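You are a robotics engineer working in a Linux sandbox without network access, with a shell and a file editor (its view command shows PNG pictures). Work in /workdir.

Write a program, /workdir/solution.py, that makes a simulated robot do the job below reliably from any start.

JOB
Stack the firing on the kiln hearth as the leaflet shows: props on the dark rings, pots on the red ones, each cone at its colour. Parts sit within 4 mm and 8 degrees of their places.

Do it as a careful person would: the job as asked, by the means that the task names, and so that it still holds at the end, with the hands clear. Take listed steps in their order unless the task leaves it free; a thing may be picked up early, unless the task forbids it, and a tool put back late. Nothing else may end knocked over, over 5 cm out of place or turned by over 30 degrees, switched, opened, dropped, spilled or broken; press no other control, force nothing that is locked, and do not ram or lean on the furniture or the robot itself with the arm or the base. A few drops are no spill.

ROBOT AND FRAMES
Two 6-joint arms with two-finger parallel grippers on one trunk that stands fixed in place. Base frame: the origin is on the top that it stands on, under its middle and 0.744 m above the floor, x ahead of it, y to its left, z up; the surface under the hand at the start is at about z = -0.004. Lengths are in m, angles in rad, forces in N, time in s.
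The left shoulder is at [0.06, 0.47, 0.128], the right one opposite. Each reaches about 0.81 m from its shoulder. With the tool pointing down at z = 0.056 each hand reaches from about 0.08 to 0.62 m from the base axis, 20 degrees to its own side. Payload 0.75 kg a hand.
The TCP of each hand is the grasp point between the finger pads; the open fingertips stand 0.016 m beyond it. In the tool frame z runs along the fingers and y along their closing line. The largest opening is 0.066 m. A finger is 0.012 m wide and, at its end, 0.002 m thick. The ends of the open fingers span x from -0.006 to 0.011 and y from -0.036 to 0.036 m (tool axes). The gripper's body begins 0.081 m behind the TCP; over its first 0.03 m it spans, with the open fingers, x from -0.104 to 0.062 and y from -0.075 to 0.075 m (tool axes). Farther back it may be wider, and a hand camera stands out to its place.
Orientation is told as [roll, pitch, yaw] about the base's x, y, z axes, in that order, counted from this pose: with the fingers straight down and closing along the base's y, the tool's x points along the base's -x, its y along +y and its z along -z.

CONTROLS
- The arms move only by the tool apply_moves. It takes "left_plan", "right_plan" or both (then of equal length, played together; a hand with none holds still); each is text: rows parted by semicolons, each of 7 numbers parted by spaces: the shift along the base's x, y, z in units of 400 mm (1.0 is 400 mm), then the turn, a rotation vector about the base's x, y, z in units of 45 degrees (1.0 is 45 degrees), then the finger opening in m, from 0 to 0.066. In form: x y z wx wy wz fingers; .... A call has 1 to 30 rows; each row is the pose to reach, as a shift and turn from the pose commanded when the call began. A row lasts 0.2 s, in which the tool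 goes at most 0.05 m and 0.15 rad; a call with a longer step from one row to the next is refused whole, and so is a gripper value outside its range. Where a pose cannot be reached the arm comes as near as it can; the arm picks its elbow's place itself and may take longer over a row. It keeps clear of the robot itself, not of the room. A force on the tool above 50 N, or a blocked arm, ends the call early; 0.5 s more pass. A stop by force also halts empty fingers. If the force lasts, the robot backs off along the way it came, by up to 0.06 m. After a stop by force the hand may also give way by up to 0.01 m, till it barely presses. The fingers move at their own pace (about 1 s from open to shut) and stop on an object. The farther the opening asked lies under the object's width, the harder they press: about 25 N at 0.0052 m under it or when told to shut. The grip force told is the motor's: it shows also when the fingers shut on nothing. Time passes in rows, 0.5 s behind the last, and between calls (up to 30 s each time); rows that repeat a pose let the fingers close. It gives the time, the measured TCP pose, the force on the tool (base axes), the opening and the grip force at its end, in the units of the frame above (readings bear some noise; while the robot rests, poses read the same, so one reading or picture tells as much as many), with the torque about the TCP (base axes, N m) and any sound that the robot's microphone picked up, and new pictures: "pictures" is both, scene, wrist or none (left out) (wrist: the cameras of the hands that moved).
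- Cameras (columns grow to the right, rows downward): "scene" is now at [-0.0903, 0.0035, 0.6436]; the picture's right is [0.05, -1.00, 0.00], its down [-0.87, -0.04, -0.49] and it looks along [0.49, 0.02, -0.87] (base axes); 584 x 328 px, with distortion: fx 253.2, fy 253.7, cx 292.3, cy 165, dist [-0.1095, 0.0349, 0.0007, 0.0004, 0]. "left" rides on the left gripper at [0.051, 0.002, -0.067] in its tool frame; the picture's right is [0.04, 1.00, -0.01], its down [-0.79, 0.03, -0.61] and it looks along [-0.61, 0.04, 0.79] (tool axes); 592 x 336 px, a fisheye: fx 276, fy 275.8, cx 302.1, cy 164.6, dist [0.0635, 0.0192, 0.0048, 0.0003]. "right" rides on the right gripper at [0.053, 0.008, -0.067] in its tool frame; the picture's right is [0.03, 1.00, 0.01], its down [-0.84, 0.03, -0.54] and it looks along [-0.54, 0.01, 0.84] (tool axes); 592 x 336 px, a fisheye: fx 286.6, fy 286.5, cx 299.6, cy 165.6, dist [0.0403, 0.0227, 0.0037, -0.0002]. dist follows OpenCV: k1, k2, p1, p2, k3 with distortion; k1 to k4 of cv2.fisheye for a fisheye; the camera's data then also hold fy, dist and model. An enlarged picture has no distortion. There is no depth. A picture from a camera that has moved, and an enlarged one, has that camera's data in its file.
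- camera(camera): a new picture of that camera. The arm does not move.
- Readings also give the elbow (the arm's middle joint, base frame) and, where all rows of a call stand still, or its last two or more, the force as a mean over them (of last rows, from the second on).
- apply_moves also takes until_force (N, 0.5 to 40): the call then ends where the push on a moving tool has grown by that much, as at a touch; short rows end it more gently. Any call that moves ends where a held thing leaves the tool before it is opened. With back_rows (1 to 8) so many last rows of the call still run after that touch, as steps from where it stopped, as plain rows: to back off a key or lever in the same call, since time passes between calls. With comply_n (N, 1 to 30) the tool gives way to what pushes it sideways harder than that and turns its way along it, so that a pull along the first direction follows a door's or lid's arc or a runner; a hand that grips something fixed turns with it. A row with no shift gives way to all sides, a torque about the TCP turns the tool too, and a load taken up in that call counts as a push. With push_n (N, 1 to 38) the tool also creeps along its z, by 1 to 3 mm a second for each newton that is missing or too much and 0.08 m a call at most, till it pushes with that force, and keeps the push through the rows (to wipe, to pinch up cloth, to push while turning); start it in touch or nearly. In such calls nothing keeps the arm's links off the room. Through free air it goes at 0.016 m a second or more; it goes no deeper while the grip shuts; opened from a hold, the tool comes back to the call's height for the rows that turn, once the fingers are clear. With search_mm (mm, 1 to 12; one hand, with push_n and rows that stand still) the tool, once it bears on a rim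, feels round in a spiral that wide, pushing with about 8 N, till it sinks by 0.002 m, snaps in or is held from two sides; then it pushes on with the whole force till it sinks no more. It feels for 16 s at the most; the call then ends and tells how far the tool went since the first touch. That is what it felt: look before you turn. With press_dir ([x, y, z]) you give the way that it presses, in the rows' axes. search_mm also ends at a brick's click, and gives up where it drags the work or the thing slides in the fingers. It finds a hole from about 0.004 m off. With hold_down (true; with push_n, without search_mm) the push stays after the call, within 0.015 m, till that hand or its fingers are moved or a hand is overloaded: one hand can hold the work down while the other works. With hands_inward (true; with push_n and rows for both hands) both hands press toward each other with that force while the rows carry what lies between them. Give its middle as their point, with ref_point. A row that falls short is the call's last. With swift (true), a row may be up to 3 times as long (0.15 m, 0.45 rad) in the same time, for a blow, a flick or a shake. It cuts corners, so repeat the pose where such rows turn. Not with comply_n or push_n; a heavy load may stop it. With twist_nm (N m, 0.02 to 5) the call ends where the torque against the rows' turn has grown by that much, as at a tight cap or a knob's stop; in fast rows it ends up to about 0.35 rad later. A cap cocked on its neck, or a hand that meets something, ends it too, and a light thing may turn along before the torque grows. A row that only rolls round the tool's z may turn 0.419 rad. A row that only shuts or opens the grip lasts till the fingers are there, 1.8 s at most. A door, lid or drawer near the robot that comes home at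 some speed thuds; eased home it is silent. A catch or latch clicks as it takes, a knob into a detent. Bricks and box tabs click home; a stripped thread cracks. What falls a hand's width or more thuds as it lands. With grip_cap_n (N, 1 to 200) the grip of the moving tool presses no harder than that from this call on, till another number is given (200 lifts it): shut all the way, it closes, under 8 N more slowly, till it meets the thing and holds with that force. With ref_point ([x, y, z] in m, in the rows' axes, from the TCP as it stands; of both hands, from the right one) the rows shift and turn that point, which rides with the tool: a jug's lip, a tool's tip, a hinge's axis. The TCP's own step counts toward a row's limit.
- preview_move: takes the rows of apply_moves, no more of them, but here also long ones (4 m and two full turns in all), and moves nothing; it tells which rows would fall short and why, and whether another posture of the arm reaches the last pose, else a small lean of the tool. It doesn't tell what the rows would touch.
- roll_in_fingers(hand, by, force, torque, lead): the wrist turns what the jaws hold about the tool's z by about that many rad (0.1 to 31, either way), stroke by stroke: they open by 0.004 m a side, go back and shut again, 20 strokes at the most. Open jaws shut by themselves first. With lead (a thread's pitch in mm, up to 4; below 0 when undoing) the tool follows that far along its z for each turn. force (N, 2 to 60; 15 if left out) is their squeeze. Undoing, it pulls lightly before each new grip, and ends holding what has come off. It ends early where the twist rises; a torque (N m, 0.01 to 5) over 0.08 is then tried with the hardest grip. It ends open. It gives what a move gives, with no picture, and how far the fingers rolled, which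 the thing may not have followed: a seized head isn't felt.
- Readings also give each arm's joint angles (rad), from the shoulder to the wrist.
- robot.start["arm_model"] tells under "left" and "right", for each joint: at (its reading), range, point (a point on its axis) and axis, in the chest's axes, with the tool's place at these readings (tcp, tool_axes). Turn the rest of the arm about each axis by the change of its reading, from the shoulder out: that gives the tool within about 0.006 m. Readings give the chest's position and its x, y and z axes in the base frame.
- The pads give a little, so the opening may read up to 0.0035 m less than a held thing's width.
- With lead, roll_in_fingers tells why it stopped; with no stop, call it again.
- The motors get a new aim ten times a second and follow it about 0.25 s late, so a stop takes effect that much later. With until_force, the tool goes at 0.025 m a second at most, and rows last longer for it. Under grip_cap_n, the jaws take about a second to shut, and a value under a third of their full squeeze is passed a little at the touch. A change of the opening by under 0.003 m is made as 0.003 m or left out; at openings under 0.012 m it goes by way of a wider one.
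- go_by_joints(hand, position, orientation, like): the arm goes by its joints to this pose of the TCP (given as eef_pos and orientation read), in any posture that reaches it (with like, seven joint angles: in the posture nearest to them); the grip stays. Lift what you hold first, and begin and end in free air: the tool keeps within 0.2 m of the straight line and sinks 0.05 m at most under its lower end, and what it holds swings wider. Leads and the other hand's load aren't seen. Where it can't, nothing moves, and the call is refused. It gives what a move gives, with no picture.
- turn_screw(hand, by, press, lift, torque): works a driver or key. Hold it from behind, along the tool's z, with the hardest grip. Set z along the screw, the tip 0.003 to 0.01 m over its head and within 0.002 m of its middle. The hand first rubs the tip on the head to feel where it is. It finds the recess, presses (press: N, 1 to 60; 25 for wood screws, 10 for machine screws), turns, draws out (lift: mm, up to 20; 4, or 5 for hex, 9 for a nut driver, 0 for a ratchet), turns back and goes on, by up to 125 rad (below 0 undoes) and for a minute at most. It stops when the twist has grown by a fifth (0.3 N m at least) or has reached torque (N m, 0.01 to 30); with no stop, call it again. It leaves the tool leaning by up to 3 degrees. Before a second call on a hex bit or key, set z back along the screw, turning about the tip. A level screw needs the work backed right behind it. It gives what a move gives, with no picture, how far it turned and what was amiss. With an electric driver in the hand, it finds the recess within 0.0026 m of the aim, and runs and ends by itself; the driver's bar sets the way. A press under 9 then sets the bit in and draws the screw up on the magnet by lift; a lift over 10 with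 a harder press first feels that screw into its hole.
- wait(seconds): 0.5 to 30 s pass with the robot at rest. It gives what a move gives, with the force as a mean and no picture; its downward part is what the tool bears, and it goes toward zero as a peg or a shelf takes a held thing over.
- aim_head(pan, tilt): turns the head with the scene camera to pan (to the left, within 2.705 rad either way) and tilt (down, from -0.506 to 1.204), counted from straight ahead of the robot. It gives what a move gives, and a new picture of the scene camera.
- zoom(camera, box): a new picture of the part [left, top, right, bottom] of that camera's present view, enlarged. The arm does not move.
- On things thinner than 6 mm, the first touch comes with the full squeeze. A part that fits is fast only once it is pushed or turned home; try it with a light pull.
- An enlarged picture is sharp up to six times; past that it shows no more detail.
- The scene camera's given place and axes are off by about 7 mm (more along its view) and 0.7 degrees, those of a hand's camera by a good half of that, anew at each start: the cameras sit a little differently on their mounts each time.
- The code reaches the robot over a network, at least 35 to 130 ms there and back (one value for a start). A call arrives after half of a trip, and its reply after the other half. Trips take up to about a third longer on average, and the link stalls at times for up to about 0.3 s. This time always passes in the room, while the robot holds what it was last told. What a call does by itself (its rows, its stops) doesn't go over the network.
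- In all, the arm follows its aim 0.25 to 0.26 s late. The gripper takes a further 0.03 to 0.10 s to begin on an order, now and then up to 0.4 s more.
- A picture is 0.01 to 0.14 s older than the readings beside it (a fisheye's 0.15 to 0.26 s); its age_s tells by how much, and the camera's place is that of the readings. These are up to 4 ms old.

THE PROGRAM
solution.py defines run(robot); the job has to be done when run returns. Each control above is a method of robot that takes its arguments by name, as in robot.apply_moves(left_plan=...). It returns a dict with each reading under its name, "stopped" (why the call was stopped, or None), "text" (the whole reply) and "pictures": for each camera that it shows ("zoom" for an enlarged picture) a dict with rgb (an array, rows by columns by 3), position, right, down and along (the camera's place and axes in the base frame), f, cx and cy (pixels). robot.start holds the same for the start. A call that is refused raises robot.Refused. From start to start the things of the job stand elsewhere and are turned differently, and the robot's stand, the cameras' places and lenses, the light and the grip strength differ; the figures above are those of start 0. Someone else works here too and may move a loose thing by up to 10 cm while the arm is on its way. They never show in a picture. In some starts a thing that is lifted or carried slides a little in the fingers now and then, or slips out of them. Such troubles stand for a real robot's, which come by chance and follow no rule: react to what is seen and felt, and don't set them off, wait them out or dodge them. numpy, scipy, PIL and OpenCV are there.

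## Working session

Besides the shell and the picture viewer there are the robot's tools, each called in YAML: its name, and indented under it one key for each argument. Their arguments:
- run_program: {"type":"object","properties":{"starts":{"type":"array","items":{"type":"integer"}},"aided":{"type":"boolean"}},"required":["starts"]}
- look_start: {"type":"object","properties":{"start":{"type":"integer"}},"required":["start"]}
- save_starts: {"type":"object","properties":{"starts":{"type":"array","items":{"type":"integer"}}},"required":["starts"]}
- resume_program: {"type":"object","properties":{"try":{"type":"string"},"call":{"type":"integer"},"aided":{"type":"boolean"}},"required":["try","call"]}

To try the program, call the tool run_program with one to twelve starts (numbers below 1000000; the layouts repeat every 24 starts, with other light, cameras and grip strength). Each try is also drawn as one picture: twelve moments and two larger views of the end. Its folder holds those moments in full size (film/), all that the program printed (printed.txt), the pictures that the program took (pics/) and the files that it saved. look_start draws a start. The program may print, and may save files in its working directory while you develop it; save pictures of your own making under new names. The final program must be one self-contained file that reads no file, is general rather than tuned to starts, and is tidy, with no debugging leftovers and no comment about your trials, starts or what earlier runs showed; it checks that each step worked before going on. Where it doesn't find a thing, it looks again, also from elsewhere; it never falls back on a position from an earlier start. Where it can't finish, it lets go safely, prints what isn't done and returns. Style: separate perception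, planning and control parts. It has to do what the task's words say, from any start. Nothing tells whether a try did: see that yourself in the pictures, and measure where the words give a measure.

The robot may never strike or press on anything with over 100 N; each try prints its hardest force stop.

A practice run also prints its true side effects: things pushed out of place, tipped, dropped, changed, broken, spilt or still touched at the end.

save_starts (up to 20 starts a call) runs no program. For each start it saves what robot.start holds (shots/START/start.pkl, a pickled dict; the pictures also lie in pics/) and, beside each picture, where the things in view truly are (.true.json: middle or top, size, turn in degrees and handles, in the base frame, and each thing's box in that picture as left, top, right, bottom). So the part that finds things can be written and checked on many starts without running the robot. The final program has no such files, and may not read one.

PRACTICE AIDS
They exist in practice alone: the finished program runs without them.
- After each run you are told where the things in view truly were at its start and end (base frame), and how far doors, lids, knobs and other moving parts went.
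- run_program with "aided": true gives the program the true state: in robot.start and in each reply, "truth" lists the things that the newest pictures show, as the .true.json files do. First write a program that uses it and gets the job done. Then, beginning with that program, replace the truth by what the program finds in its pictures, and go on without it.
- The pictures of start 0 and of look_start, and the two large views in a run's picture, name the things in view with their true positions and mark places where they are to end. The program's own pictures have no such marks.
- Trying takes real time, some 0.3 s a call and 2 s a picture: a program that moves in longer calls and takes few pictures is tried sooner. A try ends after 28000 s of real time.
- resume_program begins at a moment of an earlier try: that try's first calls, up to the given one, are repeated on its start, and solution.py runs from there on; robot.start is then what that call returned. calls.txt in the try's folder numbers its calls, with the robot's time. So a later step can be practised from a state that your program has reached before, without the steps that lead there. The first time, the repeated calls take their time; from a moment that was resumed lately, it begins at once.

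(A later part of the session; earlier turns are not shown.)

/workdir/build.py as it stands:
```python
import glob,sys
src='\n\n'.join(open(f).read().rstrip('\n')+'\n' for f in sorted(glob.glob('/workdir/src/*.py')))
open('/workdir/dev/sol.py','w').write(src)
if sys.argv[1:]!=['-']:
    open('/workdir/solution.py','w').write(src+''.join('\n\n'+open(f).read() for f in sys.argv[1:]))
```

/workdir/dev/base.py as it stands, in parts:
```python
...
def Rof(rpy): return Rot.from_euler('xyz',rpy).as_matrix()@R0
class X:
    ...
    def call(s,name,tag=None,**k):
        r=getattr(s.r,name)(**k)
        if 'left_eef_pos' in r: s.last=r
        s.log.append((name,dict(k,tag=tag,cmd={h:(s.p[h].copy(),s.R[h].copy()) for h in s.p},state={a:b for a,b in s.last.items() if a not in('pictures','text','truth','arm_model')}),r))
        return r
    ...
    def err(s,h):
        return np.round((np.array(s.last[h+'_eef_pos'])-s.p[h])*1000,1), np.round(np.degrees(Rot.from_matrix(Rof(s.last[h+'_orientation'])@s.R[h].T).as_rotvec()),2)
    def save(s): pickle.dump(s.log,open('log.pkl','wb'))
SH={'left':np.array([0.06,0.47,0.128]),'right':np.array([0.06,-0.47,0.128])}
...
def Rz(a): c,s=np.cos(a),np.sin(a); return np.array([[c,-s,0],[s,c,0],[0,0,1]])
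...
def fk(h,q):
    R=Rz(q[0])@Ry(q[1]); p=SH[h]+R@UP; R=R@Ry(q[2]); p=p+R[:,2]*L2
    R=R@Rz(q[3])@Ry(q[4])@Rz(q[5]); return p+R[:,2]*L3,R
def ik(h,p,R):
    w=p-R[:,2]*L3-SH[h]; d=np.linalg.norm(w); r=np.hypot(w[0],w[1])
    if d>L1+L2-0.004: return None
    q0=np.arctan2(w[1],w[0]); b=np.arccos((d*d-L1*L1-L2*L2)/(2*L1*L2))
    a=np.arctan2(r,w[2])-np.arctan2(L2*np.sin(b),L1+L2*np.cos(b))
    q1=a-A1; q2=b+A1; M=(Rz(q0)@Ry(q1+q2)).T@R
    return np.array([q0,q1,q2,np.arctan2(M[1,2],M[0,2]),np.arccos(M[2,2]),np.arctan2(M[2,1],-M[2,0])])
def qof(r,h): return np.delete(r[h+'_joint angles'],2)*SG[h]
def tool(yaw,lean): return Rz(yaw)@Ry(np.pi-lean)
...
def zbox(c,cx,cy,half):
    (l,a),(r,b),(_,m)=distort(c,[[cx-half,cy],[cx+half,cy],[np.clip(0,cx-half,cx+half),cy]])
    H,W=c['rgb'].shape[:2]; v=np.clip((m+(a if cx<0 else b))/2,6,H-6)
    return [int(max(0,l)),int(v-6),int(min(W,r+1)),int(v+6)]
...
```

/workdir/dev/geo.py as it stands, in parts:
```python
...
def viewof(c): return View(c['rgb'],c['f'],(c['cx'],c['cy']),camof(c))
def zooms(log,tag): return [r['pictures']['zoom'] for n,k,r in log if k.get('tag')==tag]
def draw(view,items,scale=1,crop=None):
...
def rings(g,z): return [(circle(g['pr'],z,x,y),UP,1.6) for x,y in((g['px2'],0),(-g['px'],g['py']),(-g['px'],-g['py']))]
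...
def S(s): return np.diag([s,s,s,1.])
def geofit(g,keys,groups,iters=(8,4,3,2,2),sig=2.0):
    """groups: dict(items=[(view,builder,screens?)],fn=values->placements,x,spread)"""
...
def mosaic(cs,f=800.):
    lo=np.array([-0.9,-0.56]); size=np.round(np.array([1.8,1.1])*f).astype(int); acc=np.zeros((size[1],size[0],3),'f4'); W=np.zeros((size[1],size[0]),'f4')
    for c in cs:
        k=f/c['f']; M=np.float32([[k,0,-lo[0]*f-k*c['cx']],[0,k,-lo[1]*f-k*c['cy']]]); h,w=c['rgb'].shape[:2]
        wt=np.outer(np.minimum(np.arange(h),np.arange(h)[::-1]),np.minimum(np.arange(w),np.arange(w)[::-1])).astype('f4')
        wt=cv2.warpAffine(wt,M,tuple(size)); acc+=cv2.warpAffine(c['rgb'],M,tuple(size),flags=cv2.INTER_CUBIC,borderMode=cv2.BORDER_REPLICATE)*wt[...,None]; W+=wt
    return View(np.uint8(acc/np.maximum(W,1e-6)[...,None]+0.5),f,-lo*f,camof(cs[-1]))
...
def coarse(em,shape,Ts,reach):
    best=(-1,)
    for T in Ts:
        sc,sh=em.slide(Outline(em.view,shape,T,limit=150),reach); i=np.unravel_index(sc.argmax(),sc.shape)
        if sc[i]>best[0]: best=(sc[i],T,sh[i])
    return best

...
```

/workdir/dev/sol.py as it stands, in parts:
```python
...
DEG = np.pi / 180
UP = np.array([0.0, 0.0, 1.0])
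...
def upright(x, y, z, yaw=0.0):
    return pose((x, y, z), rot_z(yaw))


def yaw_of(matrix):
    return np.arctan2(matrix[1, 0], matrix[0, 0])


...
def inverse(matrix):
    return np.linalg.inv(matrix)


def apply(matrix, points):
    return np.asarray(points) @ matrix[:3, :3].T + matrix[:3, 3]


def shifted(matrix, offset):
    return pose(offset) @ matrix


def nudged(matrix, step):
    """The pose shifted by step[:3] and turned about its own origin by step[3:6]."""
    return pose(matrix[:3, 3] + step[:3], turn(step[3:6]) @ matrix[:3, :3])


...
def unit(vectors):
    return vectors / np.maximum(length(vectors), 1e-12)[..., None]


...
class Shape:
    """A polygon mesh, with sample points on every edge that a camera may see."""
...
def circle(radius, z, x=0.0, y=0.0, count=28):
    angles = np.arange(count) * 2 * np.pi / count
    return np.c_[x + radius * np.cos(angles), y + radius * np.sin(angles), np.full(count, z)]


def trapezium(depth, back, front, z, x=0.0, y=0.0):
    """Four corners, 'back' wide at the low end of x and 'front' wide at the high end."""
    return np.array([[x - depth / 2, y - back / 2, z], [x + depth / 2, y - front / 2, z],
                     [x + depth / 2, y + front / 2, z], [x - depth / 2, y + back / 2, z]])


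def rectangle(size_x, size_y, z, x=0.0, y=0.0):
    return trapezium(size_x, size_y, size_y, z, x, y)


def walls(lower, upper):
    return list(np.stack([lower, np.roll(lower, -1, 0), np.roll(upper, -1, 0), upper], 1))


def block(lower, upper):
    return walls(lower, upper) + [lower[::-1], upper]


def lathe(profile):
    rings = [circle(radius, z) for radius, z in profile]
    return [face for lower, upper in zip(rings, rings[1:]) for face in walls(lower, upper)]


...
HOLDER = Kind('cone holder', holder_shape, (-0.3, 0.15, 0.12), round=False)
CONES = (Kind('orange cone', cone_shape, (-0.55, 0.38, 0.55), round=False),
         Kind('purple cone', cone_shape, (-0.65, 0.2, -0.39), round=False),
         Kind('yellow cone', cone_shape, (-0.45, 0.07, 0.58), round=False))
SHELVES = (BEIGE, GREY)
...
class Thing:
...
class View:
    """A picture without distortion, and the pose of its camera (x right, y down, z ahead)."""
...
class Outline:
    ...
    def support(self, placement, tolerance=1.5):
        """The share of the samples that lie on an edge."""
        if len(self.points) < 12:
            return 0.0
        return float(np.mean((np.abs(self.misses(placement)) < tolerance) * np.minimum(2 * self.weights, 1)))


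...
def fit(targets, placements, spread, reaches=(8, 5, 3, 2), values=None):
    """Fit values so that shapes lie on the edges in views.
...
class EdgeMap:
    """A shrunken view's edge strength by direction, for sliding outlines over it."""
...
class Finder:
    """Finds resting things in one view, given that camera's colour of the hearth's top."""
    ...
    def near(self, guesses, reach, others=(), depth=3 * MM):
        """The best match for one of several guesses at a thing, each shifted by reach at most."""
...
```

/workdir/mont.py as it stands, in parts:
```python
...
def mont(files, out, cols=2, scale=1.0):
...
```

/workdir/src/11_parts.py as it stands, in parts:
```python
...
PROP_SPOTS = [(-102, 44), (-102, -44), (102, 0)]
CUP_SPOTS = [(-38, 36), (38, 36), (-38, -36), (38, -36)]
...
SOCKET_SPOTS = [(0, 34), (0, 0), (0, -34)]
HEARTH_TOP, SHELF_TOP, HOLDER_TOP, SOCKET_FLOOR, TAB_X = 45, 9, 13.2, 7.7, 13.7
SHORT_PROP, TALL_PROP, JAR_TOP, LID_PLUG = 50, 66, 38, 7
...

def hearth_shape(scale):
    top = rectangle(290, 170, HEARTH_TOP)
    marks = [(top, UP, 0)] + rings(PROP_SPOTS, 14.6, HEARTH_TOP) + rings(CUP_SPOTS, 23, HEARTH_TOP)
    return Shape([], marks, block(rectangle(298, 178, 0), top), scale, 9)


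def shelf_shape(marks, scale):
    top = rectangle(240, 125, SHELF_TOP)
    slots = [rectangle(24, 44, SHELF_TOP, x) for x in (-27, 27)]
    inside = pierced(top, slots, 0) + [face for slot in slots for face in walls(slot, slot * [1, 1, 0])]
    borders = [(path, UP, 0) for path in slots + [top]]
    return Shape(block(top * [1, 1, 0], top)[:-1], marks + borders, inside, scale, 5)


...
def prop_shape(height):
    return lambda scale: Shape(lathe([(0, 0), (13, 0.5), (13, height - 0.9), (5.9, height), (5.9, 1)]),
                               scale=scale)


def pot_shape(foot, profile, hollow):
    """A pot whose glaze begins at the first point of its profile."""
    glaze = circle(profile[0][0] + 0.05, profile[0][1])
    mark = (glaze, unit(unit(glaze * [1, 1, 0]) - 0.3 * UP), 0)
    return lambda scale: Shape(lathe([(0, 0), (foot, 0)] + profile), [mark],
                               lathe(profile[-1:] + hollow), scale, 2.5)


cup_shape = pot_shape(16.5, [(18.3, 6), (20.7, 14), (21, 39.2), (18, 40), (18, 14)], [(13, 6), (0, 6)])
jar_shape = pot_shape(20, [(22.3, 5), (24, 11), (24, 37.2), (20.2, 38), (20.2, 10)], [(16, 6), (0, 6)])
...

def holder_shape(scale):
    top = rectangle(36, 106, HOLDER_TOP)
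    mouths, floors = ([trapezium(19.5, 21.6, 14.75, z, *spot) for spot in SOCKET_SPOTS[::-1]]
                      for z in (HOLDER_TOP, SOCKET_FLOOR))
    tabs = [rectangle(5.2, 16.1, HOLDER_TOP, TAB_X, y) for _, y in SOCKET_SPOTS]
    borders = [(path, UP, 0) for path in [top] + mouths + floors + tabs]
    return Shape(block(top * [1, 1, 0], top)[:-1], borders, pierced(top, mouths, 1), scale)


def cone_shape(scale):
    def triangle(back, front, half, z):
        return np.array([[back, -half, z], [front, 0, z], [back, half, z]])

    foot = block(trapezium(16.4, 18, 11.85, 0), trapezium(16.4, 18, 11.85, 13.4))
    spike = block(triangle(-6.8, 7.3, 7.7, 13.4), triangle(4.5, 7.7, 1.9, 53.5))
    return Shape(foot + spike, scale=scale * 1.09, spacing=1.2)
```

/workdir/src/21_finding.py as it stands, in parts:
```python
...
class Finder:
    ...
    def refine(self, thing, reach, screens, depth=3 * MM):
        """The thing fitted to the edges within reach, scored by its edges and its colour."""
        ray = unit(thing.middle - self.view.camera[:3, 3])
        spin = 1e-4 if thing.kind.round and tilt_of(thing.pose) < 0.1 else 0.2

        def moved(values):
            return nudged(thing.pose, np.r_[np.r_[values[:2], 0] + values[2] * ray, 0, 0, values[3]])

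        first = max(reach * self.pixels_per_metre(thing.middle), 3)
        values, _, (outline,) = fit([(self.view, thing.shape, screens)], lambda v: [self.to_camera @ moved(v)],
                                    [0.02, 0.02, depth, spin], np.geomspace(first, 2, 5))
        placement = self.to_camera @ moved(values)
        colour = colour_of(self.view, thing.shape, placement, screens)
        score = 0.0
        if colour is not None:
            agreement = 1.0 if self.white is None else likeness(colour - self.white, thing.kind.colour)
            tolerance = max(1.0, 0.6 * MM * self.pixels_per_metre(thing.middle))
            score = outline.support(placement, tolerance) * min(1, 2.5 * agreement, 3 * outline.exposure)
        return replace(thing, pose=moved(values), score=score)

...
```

View /workdir/pics/m.png

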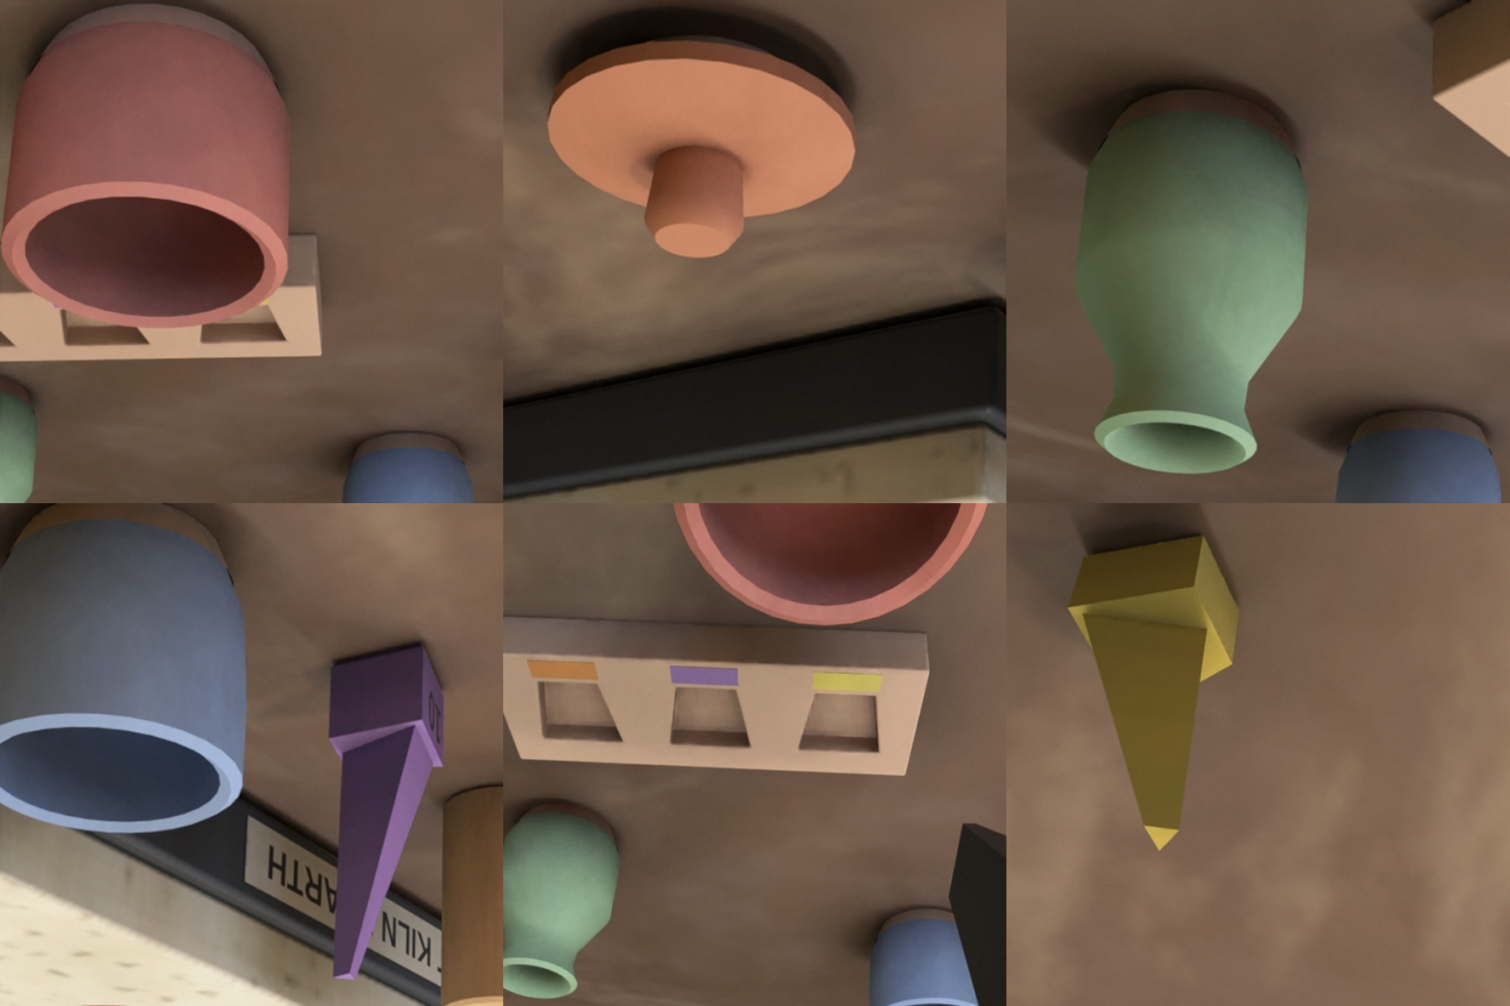

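```bash
cd /workdir && cat > dev/fit4.py <<'E'
from geo import *; import sys; sys.path.insert(0,'..'); from mont import mont
import geo
np.set_printoptions(precision=2,suppress=True,linewidth=200)
g0=pickle.load(open('g.pkl','rb')); G2={k:v for k,v in g0.items() if k[:2] in('k_','h_','t_')}
for k in G2:
    if k[0]=='k': G2[k]*=1.09
PR=dict(cup=[(16.5,0),(18.3,6),(20.7,14),(21,39),(19.4,40),(17.8,39)],jar=[(20,0),(22.3,5),(24,11),(24,37),(22,38),(20.2,37)],
 vase=[(13.5,0),(15.6,6),(18,13),(18,30.7),(10.4,44),(10,49.6),(12.3,55.8),(10.8,56.5)],lid=[(25,7),(25,10),(7,14),(8,24),(6,27)],prop=[(13,0.5),(13,49.1),(5.9,50)])
for n,p in PR.items():
    for i,(r,z) in enumerate(p): G2[f'{n}r{i}']=float(r); G2[f'{n}z{i}']=float(z)
G2.update(dt=16.,px=102.,px2=102.,py=44.,pr=14.6,cx=38.,cy=36.,cr=23.,hl=290.,hw=170.,hh=45.,he=43.)
def prof(g,n): return [(g[f'{n}r{i}'],g[f'{n}z{i}']) for i in range(len(PR[n]))]
def pot(p,inner,hollow):
    gl=circle(p[1][0]+0.05,p[1][1]); return Shape(lathe([(0,0)]+p+inner),[(gl,unit(unit(gl*[1,1,0])-0.3*UP),0)],lathe(inner+hollow),spacing=2.53)
def cup(g): p=prof(g,'cup'); return pot(p,[(p[-1][0],14)],[(13,6),(0,6)])
def jar(g): p=prof(g,'jar'); return pot(p,[(p[-1][0],10)],[(16,6),(0,6)])
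def vase(g): p=prof(g,'vase'); return pot(p,[(7,48)],[(7,8),(0,8)])
def lid(g): p=prof(g,'lid'); return Shape(lathe([(0,p[0][1])]+p+[(0,p[-1][1])]),spacing=2.03)
def pr(g,d): p=prof(g,'prop'); return Shape(lathe([(0,0),p[0],(p[1][0],p[1][1]+d),(p[2][0],p[2][1]+d),(p[2][0],1)]),spacing=2.23)
def short(g): return pr(g,0)
def tall(g): return pr(g,g['dt'])
def hearth(g):
    z=g['hh']; e=rectangle(g['hl'],g['hw'],g['he']); e2=e-[0,0,8]; t=rectangle(g['hl']-40,g['hw']-40,g['he']+0.01)
    sh=Shape(walls(e2,e)+walls(e,t),geo.rings(g,z)+[(circle(g['cr'],z,a*g['cx'],b*g['cy'],40),UP,1.6) for a in(-1,1) for b in(-1,1)],spacing=9.1); sh.crease&=sh.widths>0; return sh
B={'short prop':short,'tall prop':tall,'tasting cup':cup,'bud vase':vase,'salt jar':jar,'salt jar lid':lid}
if __name__=='__main__':
  cal=pickle.load(open('cal2.pkl','rb')); det=pickle.load(open('det.pkl','rb')); groups=[]
  for s,c in cal.items():
    log=pickle.load(open(f'/workdir/runs/007_start{s}/log.pkl','rb')); M=mosaic(zooms(log,'tile'),850.); Vt=View(M.rgb[:5,:5],M.focal,M.centre,c['C'])
    it=[(hearth,upright(*c['H'][:2,3],c['tz'],yaw_of(c['H'])),(.003,.003,.01))]+[(B[n],upright(*p[:2,3],c['tz']),(.0003,.0003,1e-5)) for n,p in c['P'] if n in B]
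    Hd=det[s][0][0][1]; k=c['s']/det[s][1]; F=Finder(View(M.rgb,M.focal,M.centre,c['C']),None)
    for n,p,_,_ in det[s][0]:
        if 'cone' in n:
            r=inverse(Hd)@p; r[:3,3]*=k; p=c['H']@r; kind=HOLDER if 'holder' in n else CONES[0]; t=F.near([Thing(kind,kind.build(c['s']),upright(*p[:2,3],c['tz'],yaw_of(p)))],0.012,depth=1e-5)
            it.append((holder2 if 'holder' in n else cone,t.pose,(.003,.003,.1)))
    def fn(x,it=it,c=c):
        Ci=inverse(nudged(c['C'],x[:6])); return [Ci@nudged(p,[x[7+3*i],x[8+3*i],0,0,0,x[9+3*i]])@S(c['s']+x[6]) for i,(_,p,_) in enumerate(it)]
    sp=np.array([.01]*6+[.001]+[v for i in it for v in i[2]]); groups.append(dict(items=[(M,b) for b,_,_ in it],fn=fn,spread=sp,x=np.zeros(len(sp))))
  n0=len(groups)
  log=pickle.load(open('/workdir/runs/008_start0/log.pkl','rb')); sc=cal[0]['s']
  L=[('cone',i,cone,[0.247,-0.365],np.pi) for i in range(3)]+[('cup',0,cone,[0.226,-0.035],0),('holder',0,holder2,[0.425,-0.29],np.pi),('jar',0,jar,[.355,-.283],0),('lid',0,lid,[.294,-.169],0),('vase',0,vase,[.503,-.336],0),('cup',0,cup,[.25,-.086],0),('prop',0,tall,[.442,-.166],0)]
  for tag,i,b,xy,yaw in L:
    v=viewof(zooms(log,tag)[i]); em=EdgeMap(v,5); shp=b(G2); off=np.zeros(3); dy=0
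    for reach in(200,30,20):
        hyp=[(z,y) for z in np.linspace(-0.012,0.012,7) for y in(np.arange(-30,31,6)*DEG if b in(cone,holder2) else[0])]
        mk=lambda z,y:(lambda T:shifted(T,off+unit(T[:3,3]+off)*z))(inverse(v.camera)@upright(*xy,-0.004,yaw+y)@S(sc))
        s_,T,sh=coarse(em,shp,[mk(*h) for h in hyp],reach); d=np.r_[sh/v.focal*apply(T,shp.middle)[2],0]; off=off+d; T=shifted(T,d)
    gr=dict(items=[(v,b)],fn=lambda x,T=T:[nudged(T,x)],spread=np.array([.01]*3+[.08]*3))
    gr['x'],_,_=fit([(v,shp,())],gr['fn'],gr['spread'],(25,20,15,15,10,8,6,4)); groups.append(gr)
  keys=[k for k in G2 if k not in('cupz0','jarz0','vasez0')]
  g=geofit(G2,keys,groups,iters=(5,5,4,4,3,3,2.5,2.5),sig=2.0); pickle.dump(g,open('g2.pkl','wb'))
  sup={}
  for gr in groups[:n0]:
    for (v,b),o,T in zip(gr['items'],gr['O'],gr['fn'](gr['x'])): sup.setdefault(b.__name__,[]).append(o.support(T,1))
  print({k:np.median(v).round(2) for k,v in sup.items()},np.array([gr['x'][6]*1000 for gr in groups[:n0]]))
  for (s,c),gr in zip(cal.items(),groups):
    c['C']=nudged(c['C'],gr['x'][:6]); c['s']+=gr['x'][6]; x=gr['x'].copy(); x[:7]=0; c['Q']=[(b.__name__,c['C']@T@S(1/c['s'])) for (v,b),T in zip(gr['items'],gr['fn'](x))]
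  pickle.dump(cal,open('cal3.pkl','wb'))
  mont([draw(gr['items'][0][0],[(gr['O'][0],gr['fn'](gr['x'])[0])]) for gr in groups[n0+2:]],'../pics/m.png',4,0.7)
E
cd dev; time python3 fit4.py
```

```text
k_d=18.15(0.05) k_b=20.20(0.08) k_f=13.13(0.07) k_h=14.57(0.07) k_x0=-7.55(0.04) k_x1=8.08(0.05) k_w=8.65(0.05) k_H=58.70(0.17) k_X0=5.05(0.07) k_X1=8.65(0.08) k_W=2.09(0.05) h_w=36.05(0.10) h_l=105.94(0.13) h_h=13.04(0.10) h_p=34.02(0.05) h_d=19.66(0.12) h_b=21.58(0.16) h_f=14.74(0.16) h_x=0.03(0.06) h_z=7.44(0.13) t_x=13.65(0.08) t_w=5.23(0.11) t_l=16.11(0.17) cupr0=16.11(0.16) cupr1=18.74(0.10) cupz1=6.04(0.24) cupr2=21.02(0.09) cupz2=13.32(0.55) cupr3=22.06(0.03) cupz3=40.05(0.20) cupr4=18.43(0.03) cupz4=40.00(0.20) cupr5=18.29(0.10) cupz5=39.61(0.35) jarr0=20.95(0.17) jarr1=23.19(0.19) jarz1=5.60(0.30) jarr2=24.80(0.10) jarz2=10.04(0.63) jarr3=25.00(0.05) jarz3=37.85(0.20) jarr4=20.95(0.05) jarz4=37.88(0.20) jarr5=20.82(0.18) jarz5=37.61(0.70) vaser0=14.57(0.19) vaser1=17.59(0.11) vasez1=6.80(0.24) vaser2=18.75(0.11) vasez2=11.23(0.85) vaser3=18.95(0.09) vasez3=29.88(0.40) vaser4=11.10(0.30) vasez4=44.46(0.66) vaser5=10.28(0.32) vasez5=51.41(0.74) vaser6=13.07(0.06) vasez6=56.03(0.22) vaser7=11.32(0.08) vasez7=57.86(0.21) lidr0=22.35(0.35) lidz0=5.15(0.40) lidr1=25.14(0.05) lidz1=10.02(0.25) lidr2=7.10(0.14) lidz2=14.03(0.30) lidr3=8.27(0.18) lidz3=21.43(0.93) lidr4=6.00(0.07) lidz4=27.08(0.26) propr0=12.94(0.04) propz0=1.23(0.29) propr1=12.86(0.03) propz1=49.05(0.26) propr2=5.69(0.03) propz2=50.04(0.25) dt=16.00(0.18) px=102.01(0.18) px2=101.82(0.20) py=44.05(0.12) pr=14.60(0.06) cx=37.97(0.08) cy=36.04(0.08) cr=23.02(0.05) hl=290.87(0.46) hw=170.44(0.75) hh=44.83(0.89) he=44.33(0.92)
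{'hearth': np.float64(1.0), 'short': np.float64(0.97), 'tall': np.float64(0.95), 'cup': np.float64(0.97), 'vase': np.float64(0.89), 'jar': np.float64(0.94), 'lid': np.float64(0.93), 'cone': np.float64(0.88), 'holder2': np.float64(0.92)} [-0.26  0.6   0.55  0.38  0.02 -0.51  0.1   0.09 -0.02 -0.44 -0.3 ]
real	1m34.705s
user	2m14.541s
sys	0m0.778s
```

View /workdir/pics/m.png

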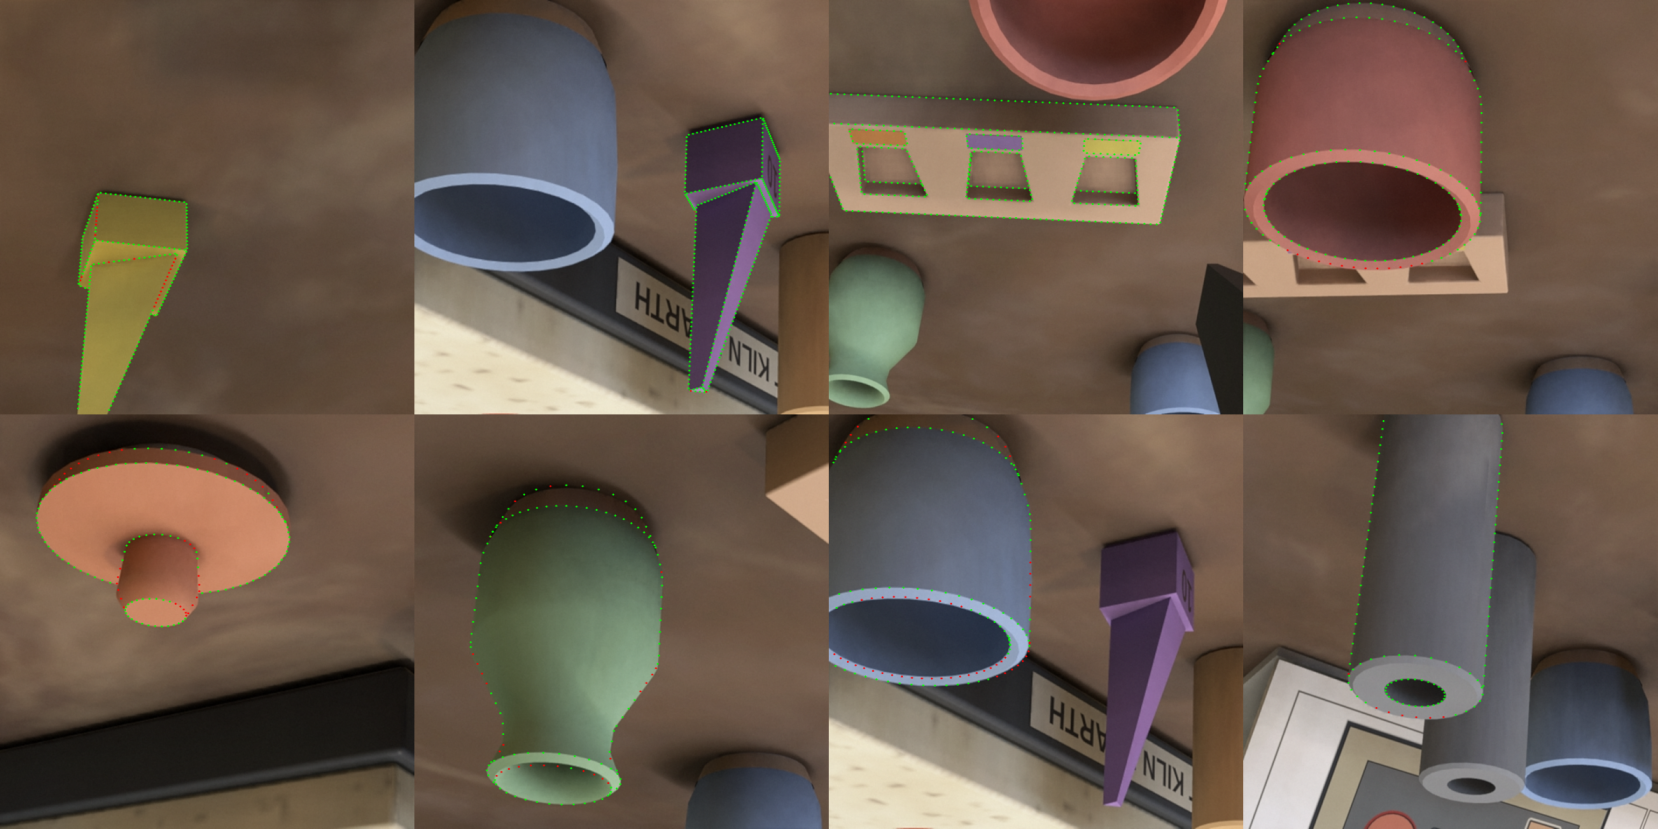

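```bash
cd /workdir && df -h . | tail -1 && du -sh runs && python3 - <<'E'
p='/workdir/src/11_parts.py'; s=open(p).read()
a=s.index("def hearth_shape"); b=s.index("def shelf_shape")
s=s[:a]+'''def hearth_shape(scale):
    rim, top = rectangle(290.8, 170.6, HEARTH_TOP - 0.5), rectangle(289.8, 169.6, HEARTH_TOP)
    marks = rings(PROP_SPOTS, 14.6, HEARTH_TOP) + rings(CUP_SPOTS, 23, HEARTH_TOP)
    faces = walls(rim - 8 * UP, rim) + walls(rim, top) + [top]
    return Shape(faces, marks, block(rectangle(298, 178, 0), rim - 8 * UP), scale, 6)


'''+s[b:]
a=s.index("cup_shape = "); b=s.index("def holder_shape")
s=s[:a]+'''cup_shape = pot_shape(16.1, [(18.7, 6), (21, 13.3), (22, 40), (18.5, 40), (18.3, 14)], [(13, 6), (0, 6)])
jar_shape = pot_shape(21, [(23.2, 5.6), (24.8, 10), (25, 38), (21, 38), (21, 10)], [(16, 6), (0, 6)])
vase_shape = pot_shape(14.6, [(17.5, 6.8), (18.8, 11.3), (19, 30), (11.1, 44.5), (10.3, 51.4), (13, 56),
                              (11.3, 58), (7, 48)], [(7, 8), (0, 8)])


def lid_shape(scale):
    return Shape(lathe([(0, LID_PLUG), (25, LID_PLUG), (25, 10), (7, 14), (8.2, 22), (6, 27), (0, 27)]),
                 plain=lathe([(0, 0), (19, 0), (19, LID_PLUG)]), scale=scale)


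'''+s[b:]
s=s.replace("45, 9, 13.2, 7.7, 13.7","45, 9, 13, 7.3, 13.65").replace("19.5, 21.6, 14.75","19.6, 21.6, 14.7").replace("(5.9, height), (5.9, 1)","(5.8, height), (5.8, 1)")
s=s.replace("trapezium(16.4, 18, 11.85, 0), trapezium(16.4, 18, 11.85, 13.4)","trapezium(18, 20, 13, 0), trapezium(18, 20, 13, 14.4)").replace("triangle(-6.8, 7.3, 7.7, 13.4), triangle(4.5, 7.7, 1.9, 53.5)","triangle(-7.5, 8, 8.55, 14.4), triangle(5, 8.55, 2.05, 58.2)").replace("scale * 1.09","scale")
open(p,'w').write(s)
p='/workdir/src/21_finding.py'; s=open(p).read()
s=s.replace("""
        def moved(values):
            return nudged(thing.pose, np.r_[np.r_[values[:2], 0] + values[2] * ray, 0, 0, values[3]])
""","""        slope = 0.1 if thing.kind in SHELVES else 1e-4

        def moved(values):
            return nudged(thing.pose, np.r_[np.r_[values[:2], 0] + values[2] * ray, values[3:]])
""").replace("[0.02, 0.02, depth, spin]","[0.02, 0.02, depth, slope, slope, spin]")
open(p,'w').write(s)
E
python3 build.py -; cd dev; python3 t2.py 0 1 2 3 4 5 6 7 8 9 10 11 | cut -c1-150; cat > t1.py <<'E'
from base import *
np.set_printoptions(precision=2,suppress=True,linewidth=200)
log=pickle.load(open('/workdir/runs/005_start0/log.pkl','rb'))
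h='right'; prev=None; n=0
for nm,k,r in log[1:]:
    if h+'_plan' not in k: continue
    qc=ik(h,*k['cmd'][h]); qe=ik(h,np.array(r[h+'_eef_pos']),Rof(r[h+'_orientation'])); q=qof(r,h)
    if qc is None or qe is None: continue
    if prev is not None and np.abs(qc-prev[0]).max()<0.02 and n<24: n+=1; print('dcmd',(qc-prev[0])[[0,1,2,4]]*1000,'dread',(q-prev[1])[[0,1,2,4]]*1000,'deef',(qe-prev[2])[[0,1,2,4]]*1000)
    prev=qc,q,qe
print(r['text'])
E
python3 t1.py
```

```text
/dev/vda        252G  1.7G   80G   3% /
275M	runs
0 0.940 18 t 1.5 1.0 1.6 [0.94 0.95 0.93] [('short prop', 0.85), ('lid', 0.83), ('tall prop', 0.43)] rej [('tall prop', 0.41), ('tall prop', 0.37)]
1 1.058 18 t 1.4 1.0 1.7 [0.87 0.97 0.95] [('lid', 0.85), ('orange cone', 0.8), ('yellow cone', 0.79)] rej [('tall prop', 0.45), ('short prop', 0.41),
2 1.049 18 t 1.4 1.0 2.0 [1.   0.93 0.98] [('tall prop', 0.9), ('lid', 0.89), ('vase', 0.79)] rej [('tall prop', 0.37), ('tall prop', 0.48), ('tall pr
3 0.902 18 t 1.6 1.0 1.8 [1.   0.99 0.59] [('vase', 0.82), ('short prop', 0.81), ('lid', 0.77)] rej [('tall prop', 0.4), ('tall prop', 0.46), ('short 
4 0.958 18 t 1.4 0.9 1.6 [1.   0.98 0.98] [('yellow cone', 0.93), ('vase', 0.91), ('vase', 0.91)] rej [('tall prop', 0.36), ('tall prop', 0.38), ('tal
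5 0.934 18 t 1.4 1.1 1.7 [1.   0.98 0.97] [('purple cone', 0.87), ('lid', 0.82), ('yellow cone', 0.77)] rej [('tall prop', 0.42), ('tall prop', 0.45),
6 1.051 18 t 1.4 1.0 1.9 [0.72 0.95 0.97] [('orange cone', 0.87), ('tall prop', 0.83), ('lid', 0.8)] rej [('tall prop', 0.31), ('tall prop', 0.38), ('
7 0.919 18 t 1.4 1.0 1.6 [1.   0.94 0.93] [('cone holder', 0.84), ('orange cone', 0.79), ('vase', 0.77)] rej [('tall prop', 0.52), ('tall prop', 0.37)
8 0.943 18 t 1.4 1.0 1.6 [0.99 0.93 0.92] [('short prop', 0.85), ('lid', 0.83), ('short prop', 0.44)] rej [('tall prop', 0.37), ('short prop', 0.41), 
9 1.024 18 t 1.5 1.0 1.8 [0.94 0.94 0.  ] [('yellow cone', 0.88), ('jar', 0.87), ('orange cone', 0.84)] rej [('tall prop', 0.35), ('short prop', 0.36)
10 1.031 18 t 1.2 1.0 1.6 [0.98 0.98 0.99] [('short prop', 0.87), ('lid', 0.87), ('vase', 0.86)] rej [('tall prop', 0.39), ('tall prop', 0.57), ('tall
11 0.935 18 t 1.4 1.0 1.6 [0.98 0.99 0.98] [('tall prop', 0.87), ('vase', 0.87), ('lid', 0.84)] rej [('tall prop', 0.47), ('tall prop', 0.36), ('tall 
dcmd [ 6.23 -9.83 14.32  7.  ] dread [4. 0. 2. 2.] deef [5.3  0.39 0.37 2.22]
dcmd [ 2.9   9.24 -1.56  9.46] dread [2. 1. 0. 7.] deef [1.38 1.91 0.42 6.34]
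dcmd [-10.66 -11.18   0.25   0.23] dread [-4.  0.  0. -2.] deef [-6.41 -0.2  -0.11 -1.23]
dcmd [17.6   6.14 -2.02 -2.98] dread [14.  0.  0. -1.] deef [12.46  1.18 -0.97 -0.11]
dcmd [-6.9  -5.9  11.99 -7.37] dread [-7.  0.  8. -7.] deef [-5.95 -0.87 11.14 -9.33]
dcmd [ 12.23  13.1  -11.81   2.13] dread [ 7.  0. -2.  0.] deef [ 6.51  0.31 -2.    1.31]
dcmd [-13.65 -14.2    8.9    8.64] dread [-1.  0.  0.  3.] deef [-1.52 -0.51  0.51  0.69]
dcmd [ 9.55  7.14 -6.93 -5.84] dread [3. 0. 0. 0.] deef [ 3.68 -0.41  0.44  0.23]
dcmd [ 5.39 -2.23  3.37  6.21] dread [ 2. -9.  0. -2.] deef [ 0.06 -9.38  1.95 -1.93]
dcmd [ 6.3  -4.39  1.1  10.36] dread [ 5. -1.  0. 11.] deef [ 6.97 -1.54 -0.97 11.22]
dcmd [ 4.78  0.74 -1.08 -1.07] dread [ 4. -2.  0.  2.] deef [ 1.6  -2.01  0.46  0.9 ]
dcmd [-7.98  3.19  0.94 -0.  ] dread [-7.  0. -4. -3.] deef [-6.95  0.69 -3.64 -2.17]
dcmd [-5.98 13.98 15.14 -1.  ] dread [-7.  0.  4. -2.] deef [-7.11 -0.92  5.53 -4.42]
dcmd [ 11.67  -4.04 -15.22  -1.79] dread [11.  0. -2.  0.] deef [10.72  1.1  -3.45  0.77]
dcmd [17.63 11.81  6.96 17.3 ] dread [21.  0.  0.  5.] deef [21.65 -0.67  0.24  5.07]
dcmd [ -5.85 -15.54   6.94  -2.63] dread [-2.  0.  5.  2.] deef [-2.95 -1.01  6.53  0.52]
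dcmd [-6.96 13.01  1.11  0.5 ] dread [-7.  0.  2.  0.] deef [-6.11  1.53 -0.35  1.56]
dcmd [  7.62   8.8   -7.66 -15.82] dread [  5.   0. -14.  -8.] deef [  5.48  -0.44 -13.88  -9.39]
dcmd [ -2.61 -12.57  11.05   4.62] dread [-2.  0.  2. -2.] deef [-2.33 -0.15  3.54 -2.72]
dcmd [ 2.21  7.4   0.7  17.  ] dread [ 0.  0.  2. 10.] deef [ 0.03 -0.14  0.76 11.58]
dcmd [ 17.78  -8.65 -13.93  -9.02] dread [ 16.   0. -12.   0.] deef [ 15.55  -0.47 -11.38  -0.67]
dcmd [  3.68   2.22 -19.36   9.94] dread [ 4.  0. -8.  2.] deef [ 3.54 -0.05 -8.29  1.03]
dcmd [ 2.29  4.95  9.42 -1.02] dread [  1.  -2.  26. -14.] deef [  2.93  -2.69  29.07 -17.46]
dcmd [-5.59  4.68 -2.53  1.25] dread [ 0.  2. -9.  9.] deef [-0.64  1.06 -7.81  8.33]
t: 203.4
left_eef_pos: [0.6095, 0.4151, 0.144]
left_orientation: [-0.023, 0.026, -0.855]
left_ft_force: [13.8, -1.3, 3.5]
left_mean force: [13.81, -1.56, 3.33]
left_wrist_torque: [0.07, 0.19, 0.0]
left_opening: 0.0659
left_grip_force: 0.1
left_joint angles: [0.099, 0.862, 0.0, 0.487, -0.002, 1.826, -0.757]
left_elbow: [0.3251, 0.4431, 0.2779]
right_eef_pos: [0.6097, -0.4539, 0.1592]
right_orientation: [0.019, 0.014, 0.972]
right_ft_force: [-9.4, 0.2, -4.2]
right_mean force: [-9.38, -0.22, -4.07]
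right_wrist_torque: [0.0, -0.2, -0.02]
right_opening: 0.0659
right_grip_force: 0.1
right_joint angles: [0.03, 0.852, 0.0, 0.457, 0.0, 1.857, -0.944]
right_elbow: [0.325, -0.462, 0.2813]
chest position: [-0.0003, -0.0, 0.1279]
chest axes: [[1.0, 0.0, 0.0], [0.0, 1.0, 0.0], [0.0, 0.0, 1.0]]
head pan, tilt: [0.051, 1.059]
```

```bash
cd /workdir && cat dev/base.py > solution.py && cat >> solution.py <<'E'
def run(robot):
    x=X(robot); rng=np.random.default_rng(int(robot.start['left_eef_pos'][0]*1e4))
    def home(h):
        y=0.5 if h=='left' else -0.5
        try: r=x.call('go_by_joints',hand=h,position=[0.30,y,0.28],orientation=[0,0,0])
        except robot.Refused as e: print('refused',e); return
        x.p[h]=np.array([0.30,y,0.28]); x.R[h]=Rof([0,0,0]); print(h,'home',r['stopped'],r['t'],x.err(h))
    home('left'); home('right')
    def wide(h,tag,half=1.05): x.call('zoom',tag=tag,camera=h,box=zbox(robot.start['pictures'][h],0,-0.25,half))
    def jgo(h,q,hold=2):
        q0=ik(h,x.p[h],x.R[h]); n=int(np.ceil(np.abs(q-q0).sum()/0.14+1)) if np.abs(q-q0).max()>0.02 else 1
        n=max(n,int(np.linalg.norm(fk(h,q)[0]-x.p[h])/0.03)); Q=[q0+(q-q0)*(i+1)/n for i in range(n)]+[q]*hold
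        for i in range(0,len(Q),20):
            rows=[]
            for a in Q[i:i+20]:
                p,R=fk(h,a); rows.append(np.r_[(p-x.p[h])/0.4,Rot.from_matrix(R@x.R[h].T).as_rotvec()/(np.pi/4),x.o[h]])
            x.p[h],x.R[h]=p,R
            r=x.call('apply_moves',**{h+'_plan':';'.join(' '.join('%.6f'%v for v in r) for r in rows)})
            if r['stopped']: print(h,r['stopped'][:80]); x.p[h]=np.array(r[h+'_eef_pos']); x.R[h]=Rof(r[h+'_orientation']); return
    for h in('right','left'):
        sg=1 if h=='left' else -1; n=0
        while n<36:
            p=np.array([rng.uniform(0.24,0.38),rng.uniform(-0.1,0.2),rng.uniform(0.14,0.26)]) if n<18 else np.array([rng.uniform(0.15,0.55),sg*rng.uniform(-0.05,0.45),rng.uniform(0.15,0.24)])
            if p[0]>0.37 and -0.34<p[1]<0.5 or np.hypot(*(p-SH[h])[:2])<0.25: continue
            a=np.arctan2(*(p-SH[h])[1::-1]); R=tool(a,rng.uniform(-0.15,0.45))@Rot.from_rotvec([rng.uniform(-.25,.25),0,0]).as_matrix()@Rz(rng.uniform(-1,1)*(2.6 if n%3==0 else 1.2))
            q=ik(h,p,R)
            if q is None or q[2]<0.6: continue
            n+=1; jgo(h,q); wide(h,'cal')
        p=np.array([0.33,0.04+sg*0.05,0.12]); a=np.arctan2(*(p-SH[h])[1::-1]); q=ik(h,p,tool(a,0.2)); jgo(h,q); wide(h,'small',0.8)
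        for j in(0,1,2,3,4,5):
            for d in(1,-1):
                q=q.copy(); q[j]-=d*(0.06 if j==1 else 0.03); jgo(h,q); wide(h,'small',0.8)
        for o in(0.066,0.045,0.025,0.012,0.0):
            x.o[h]=o; jgo(h,q,5); x.call('zoom',tag='fingers',camera=h,box=zbox(robot.start['pictures'][h],0,0.2,0.9))
        x.o[h]=0.066; jgo(h,ik(h,p+[0,0,0.1],tool(a,0.3))); home(h)
    x.save()
E
```

```text
(no output)
```

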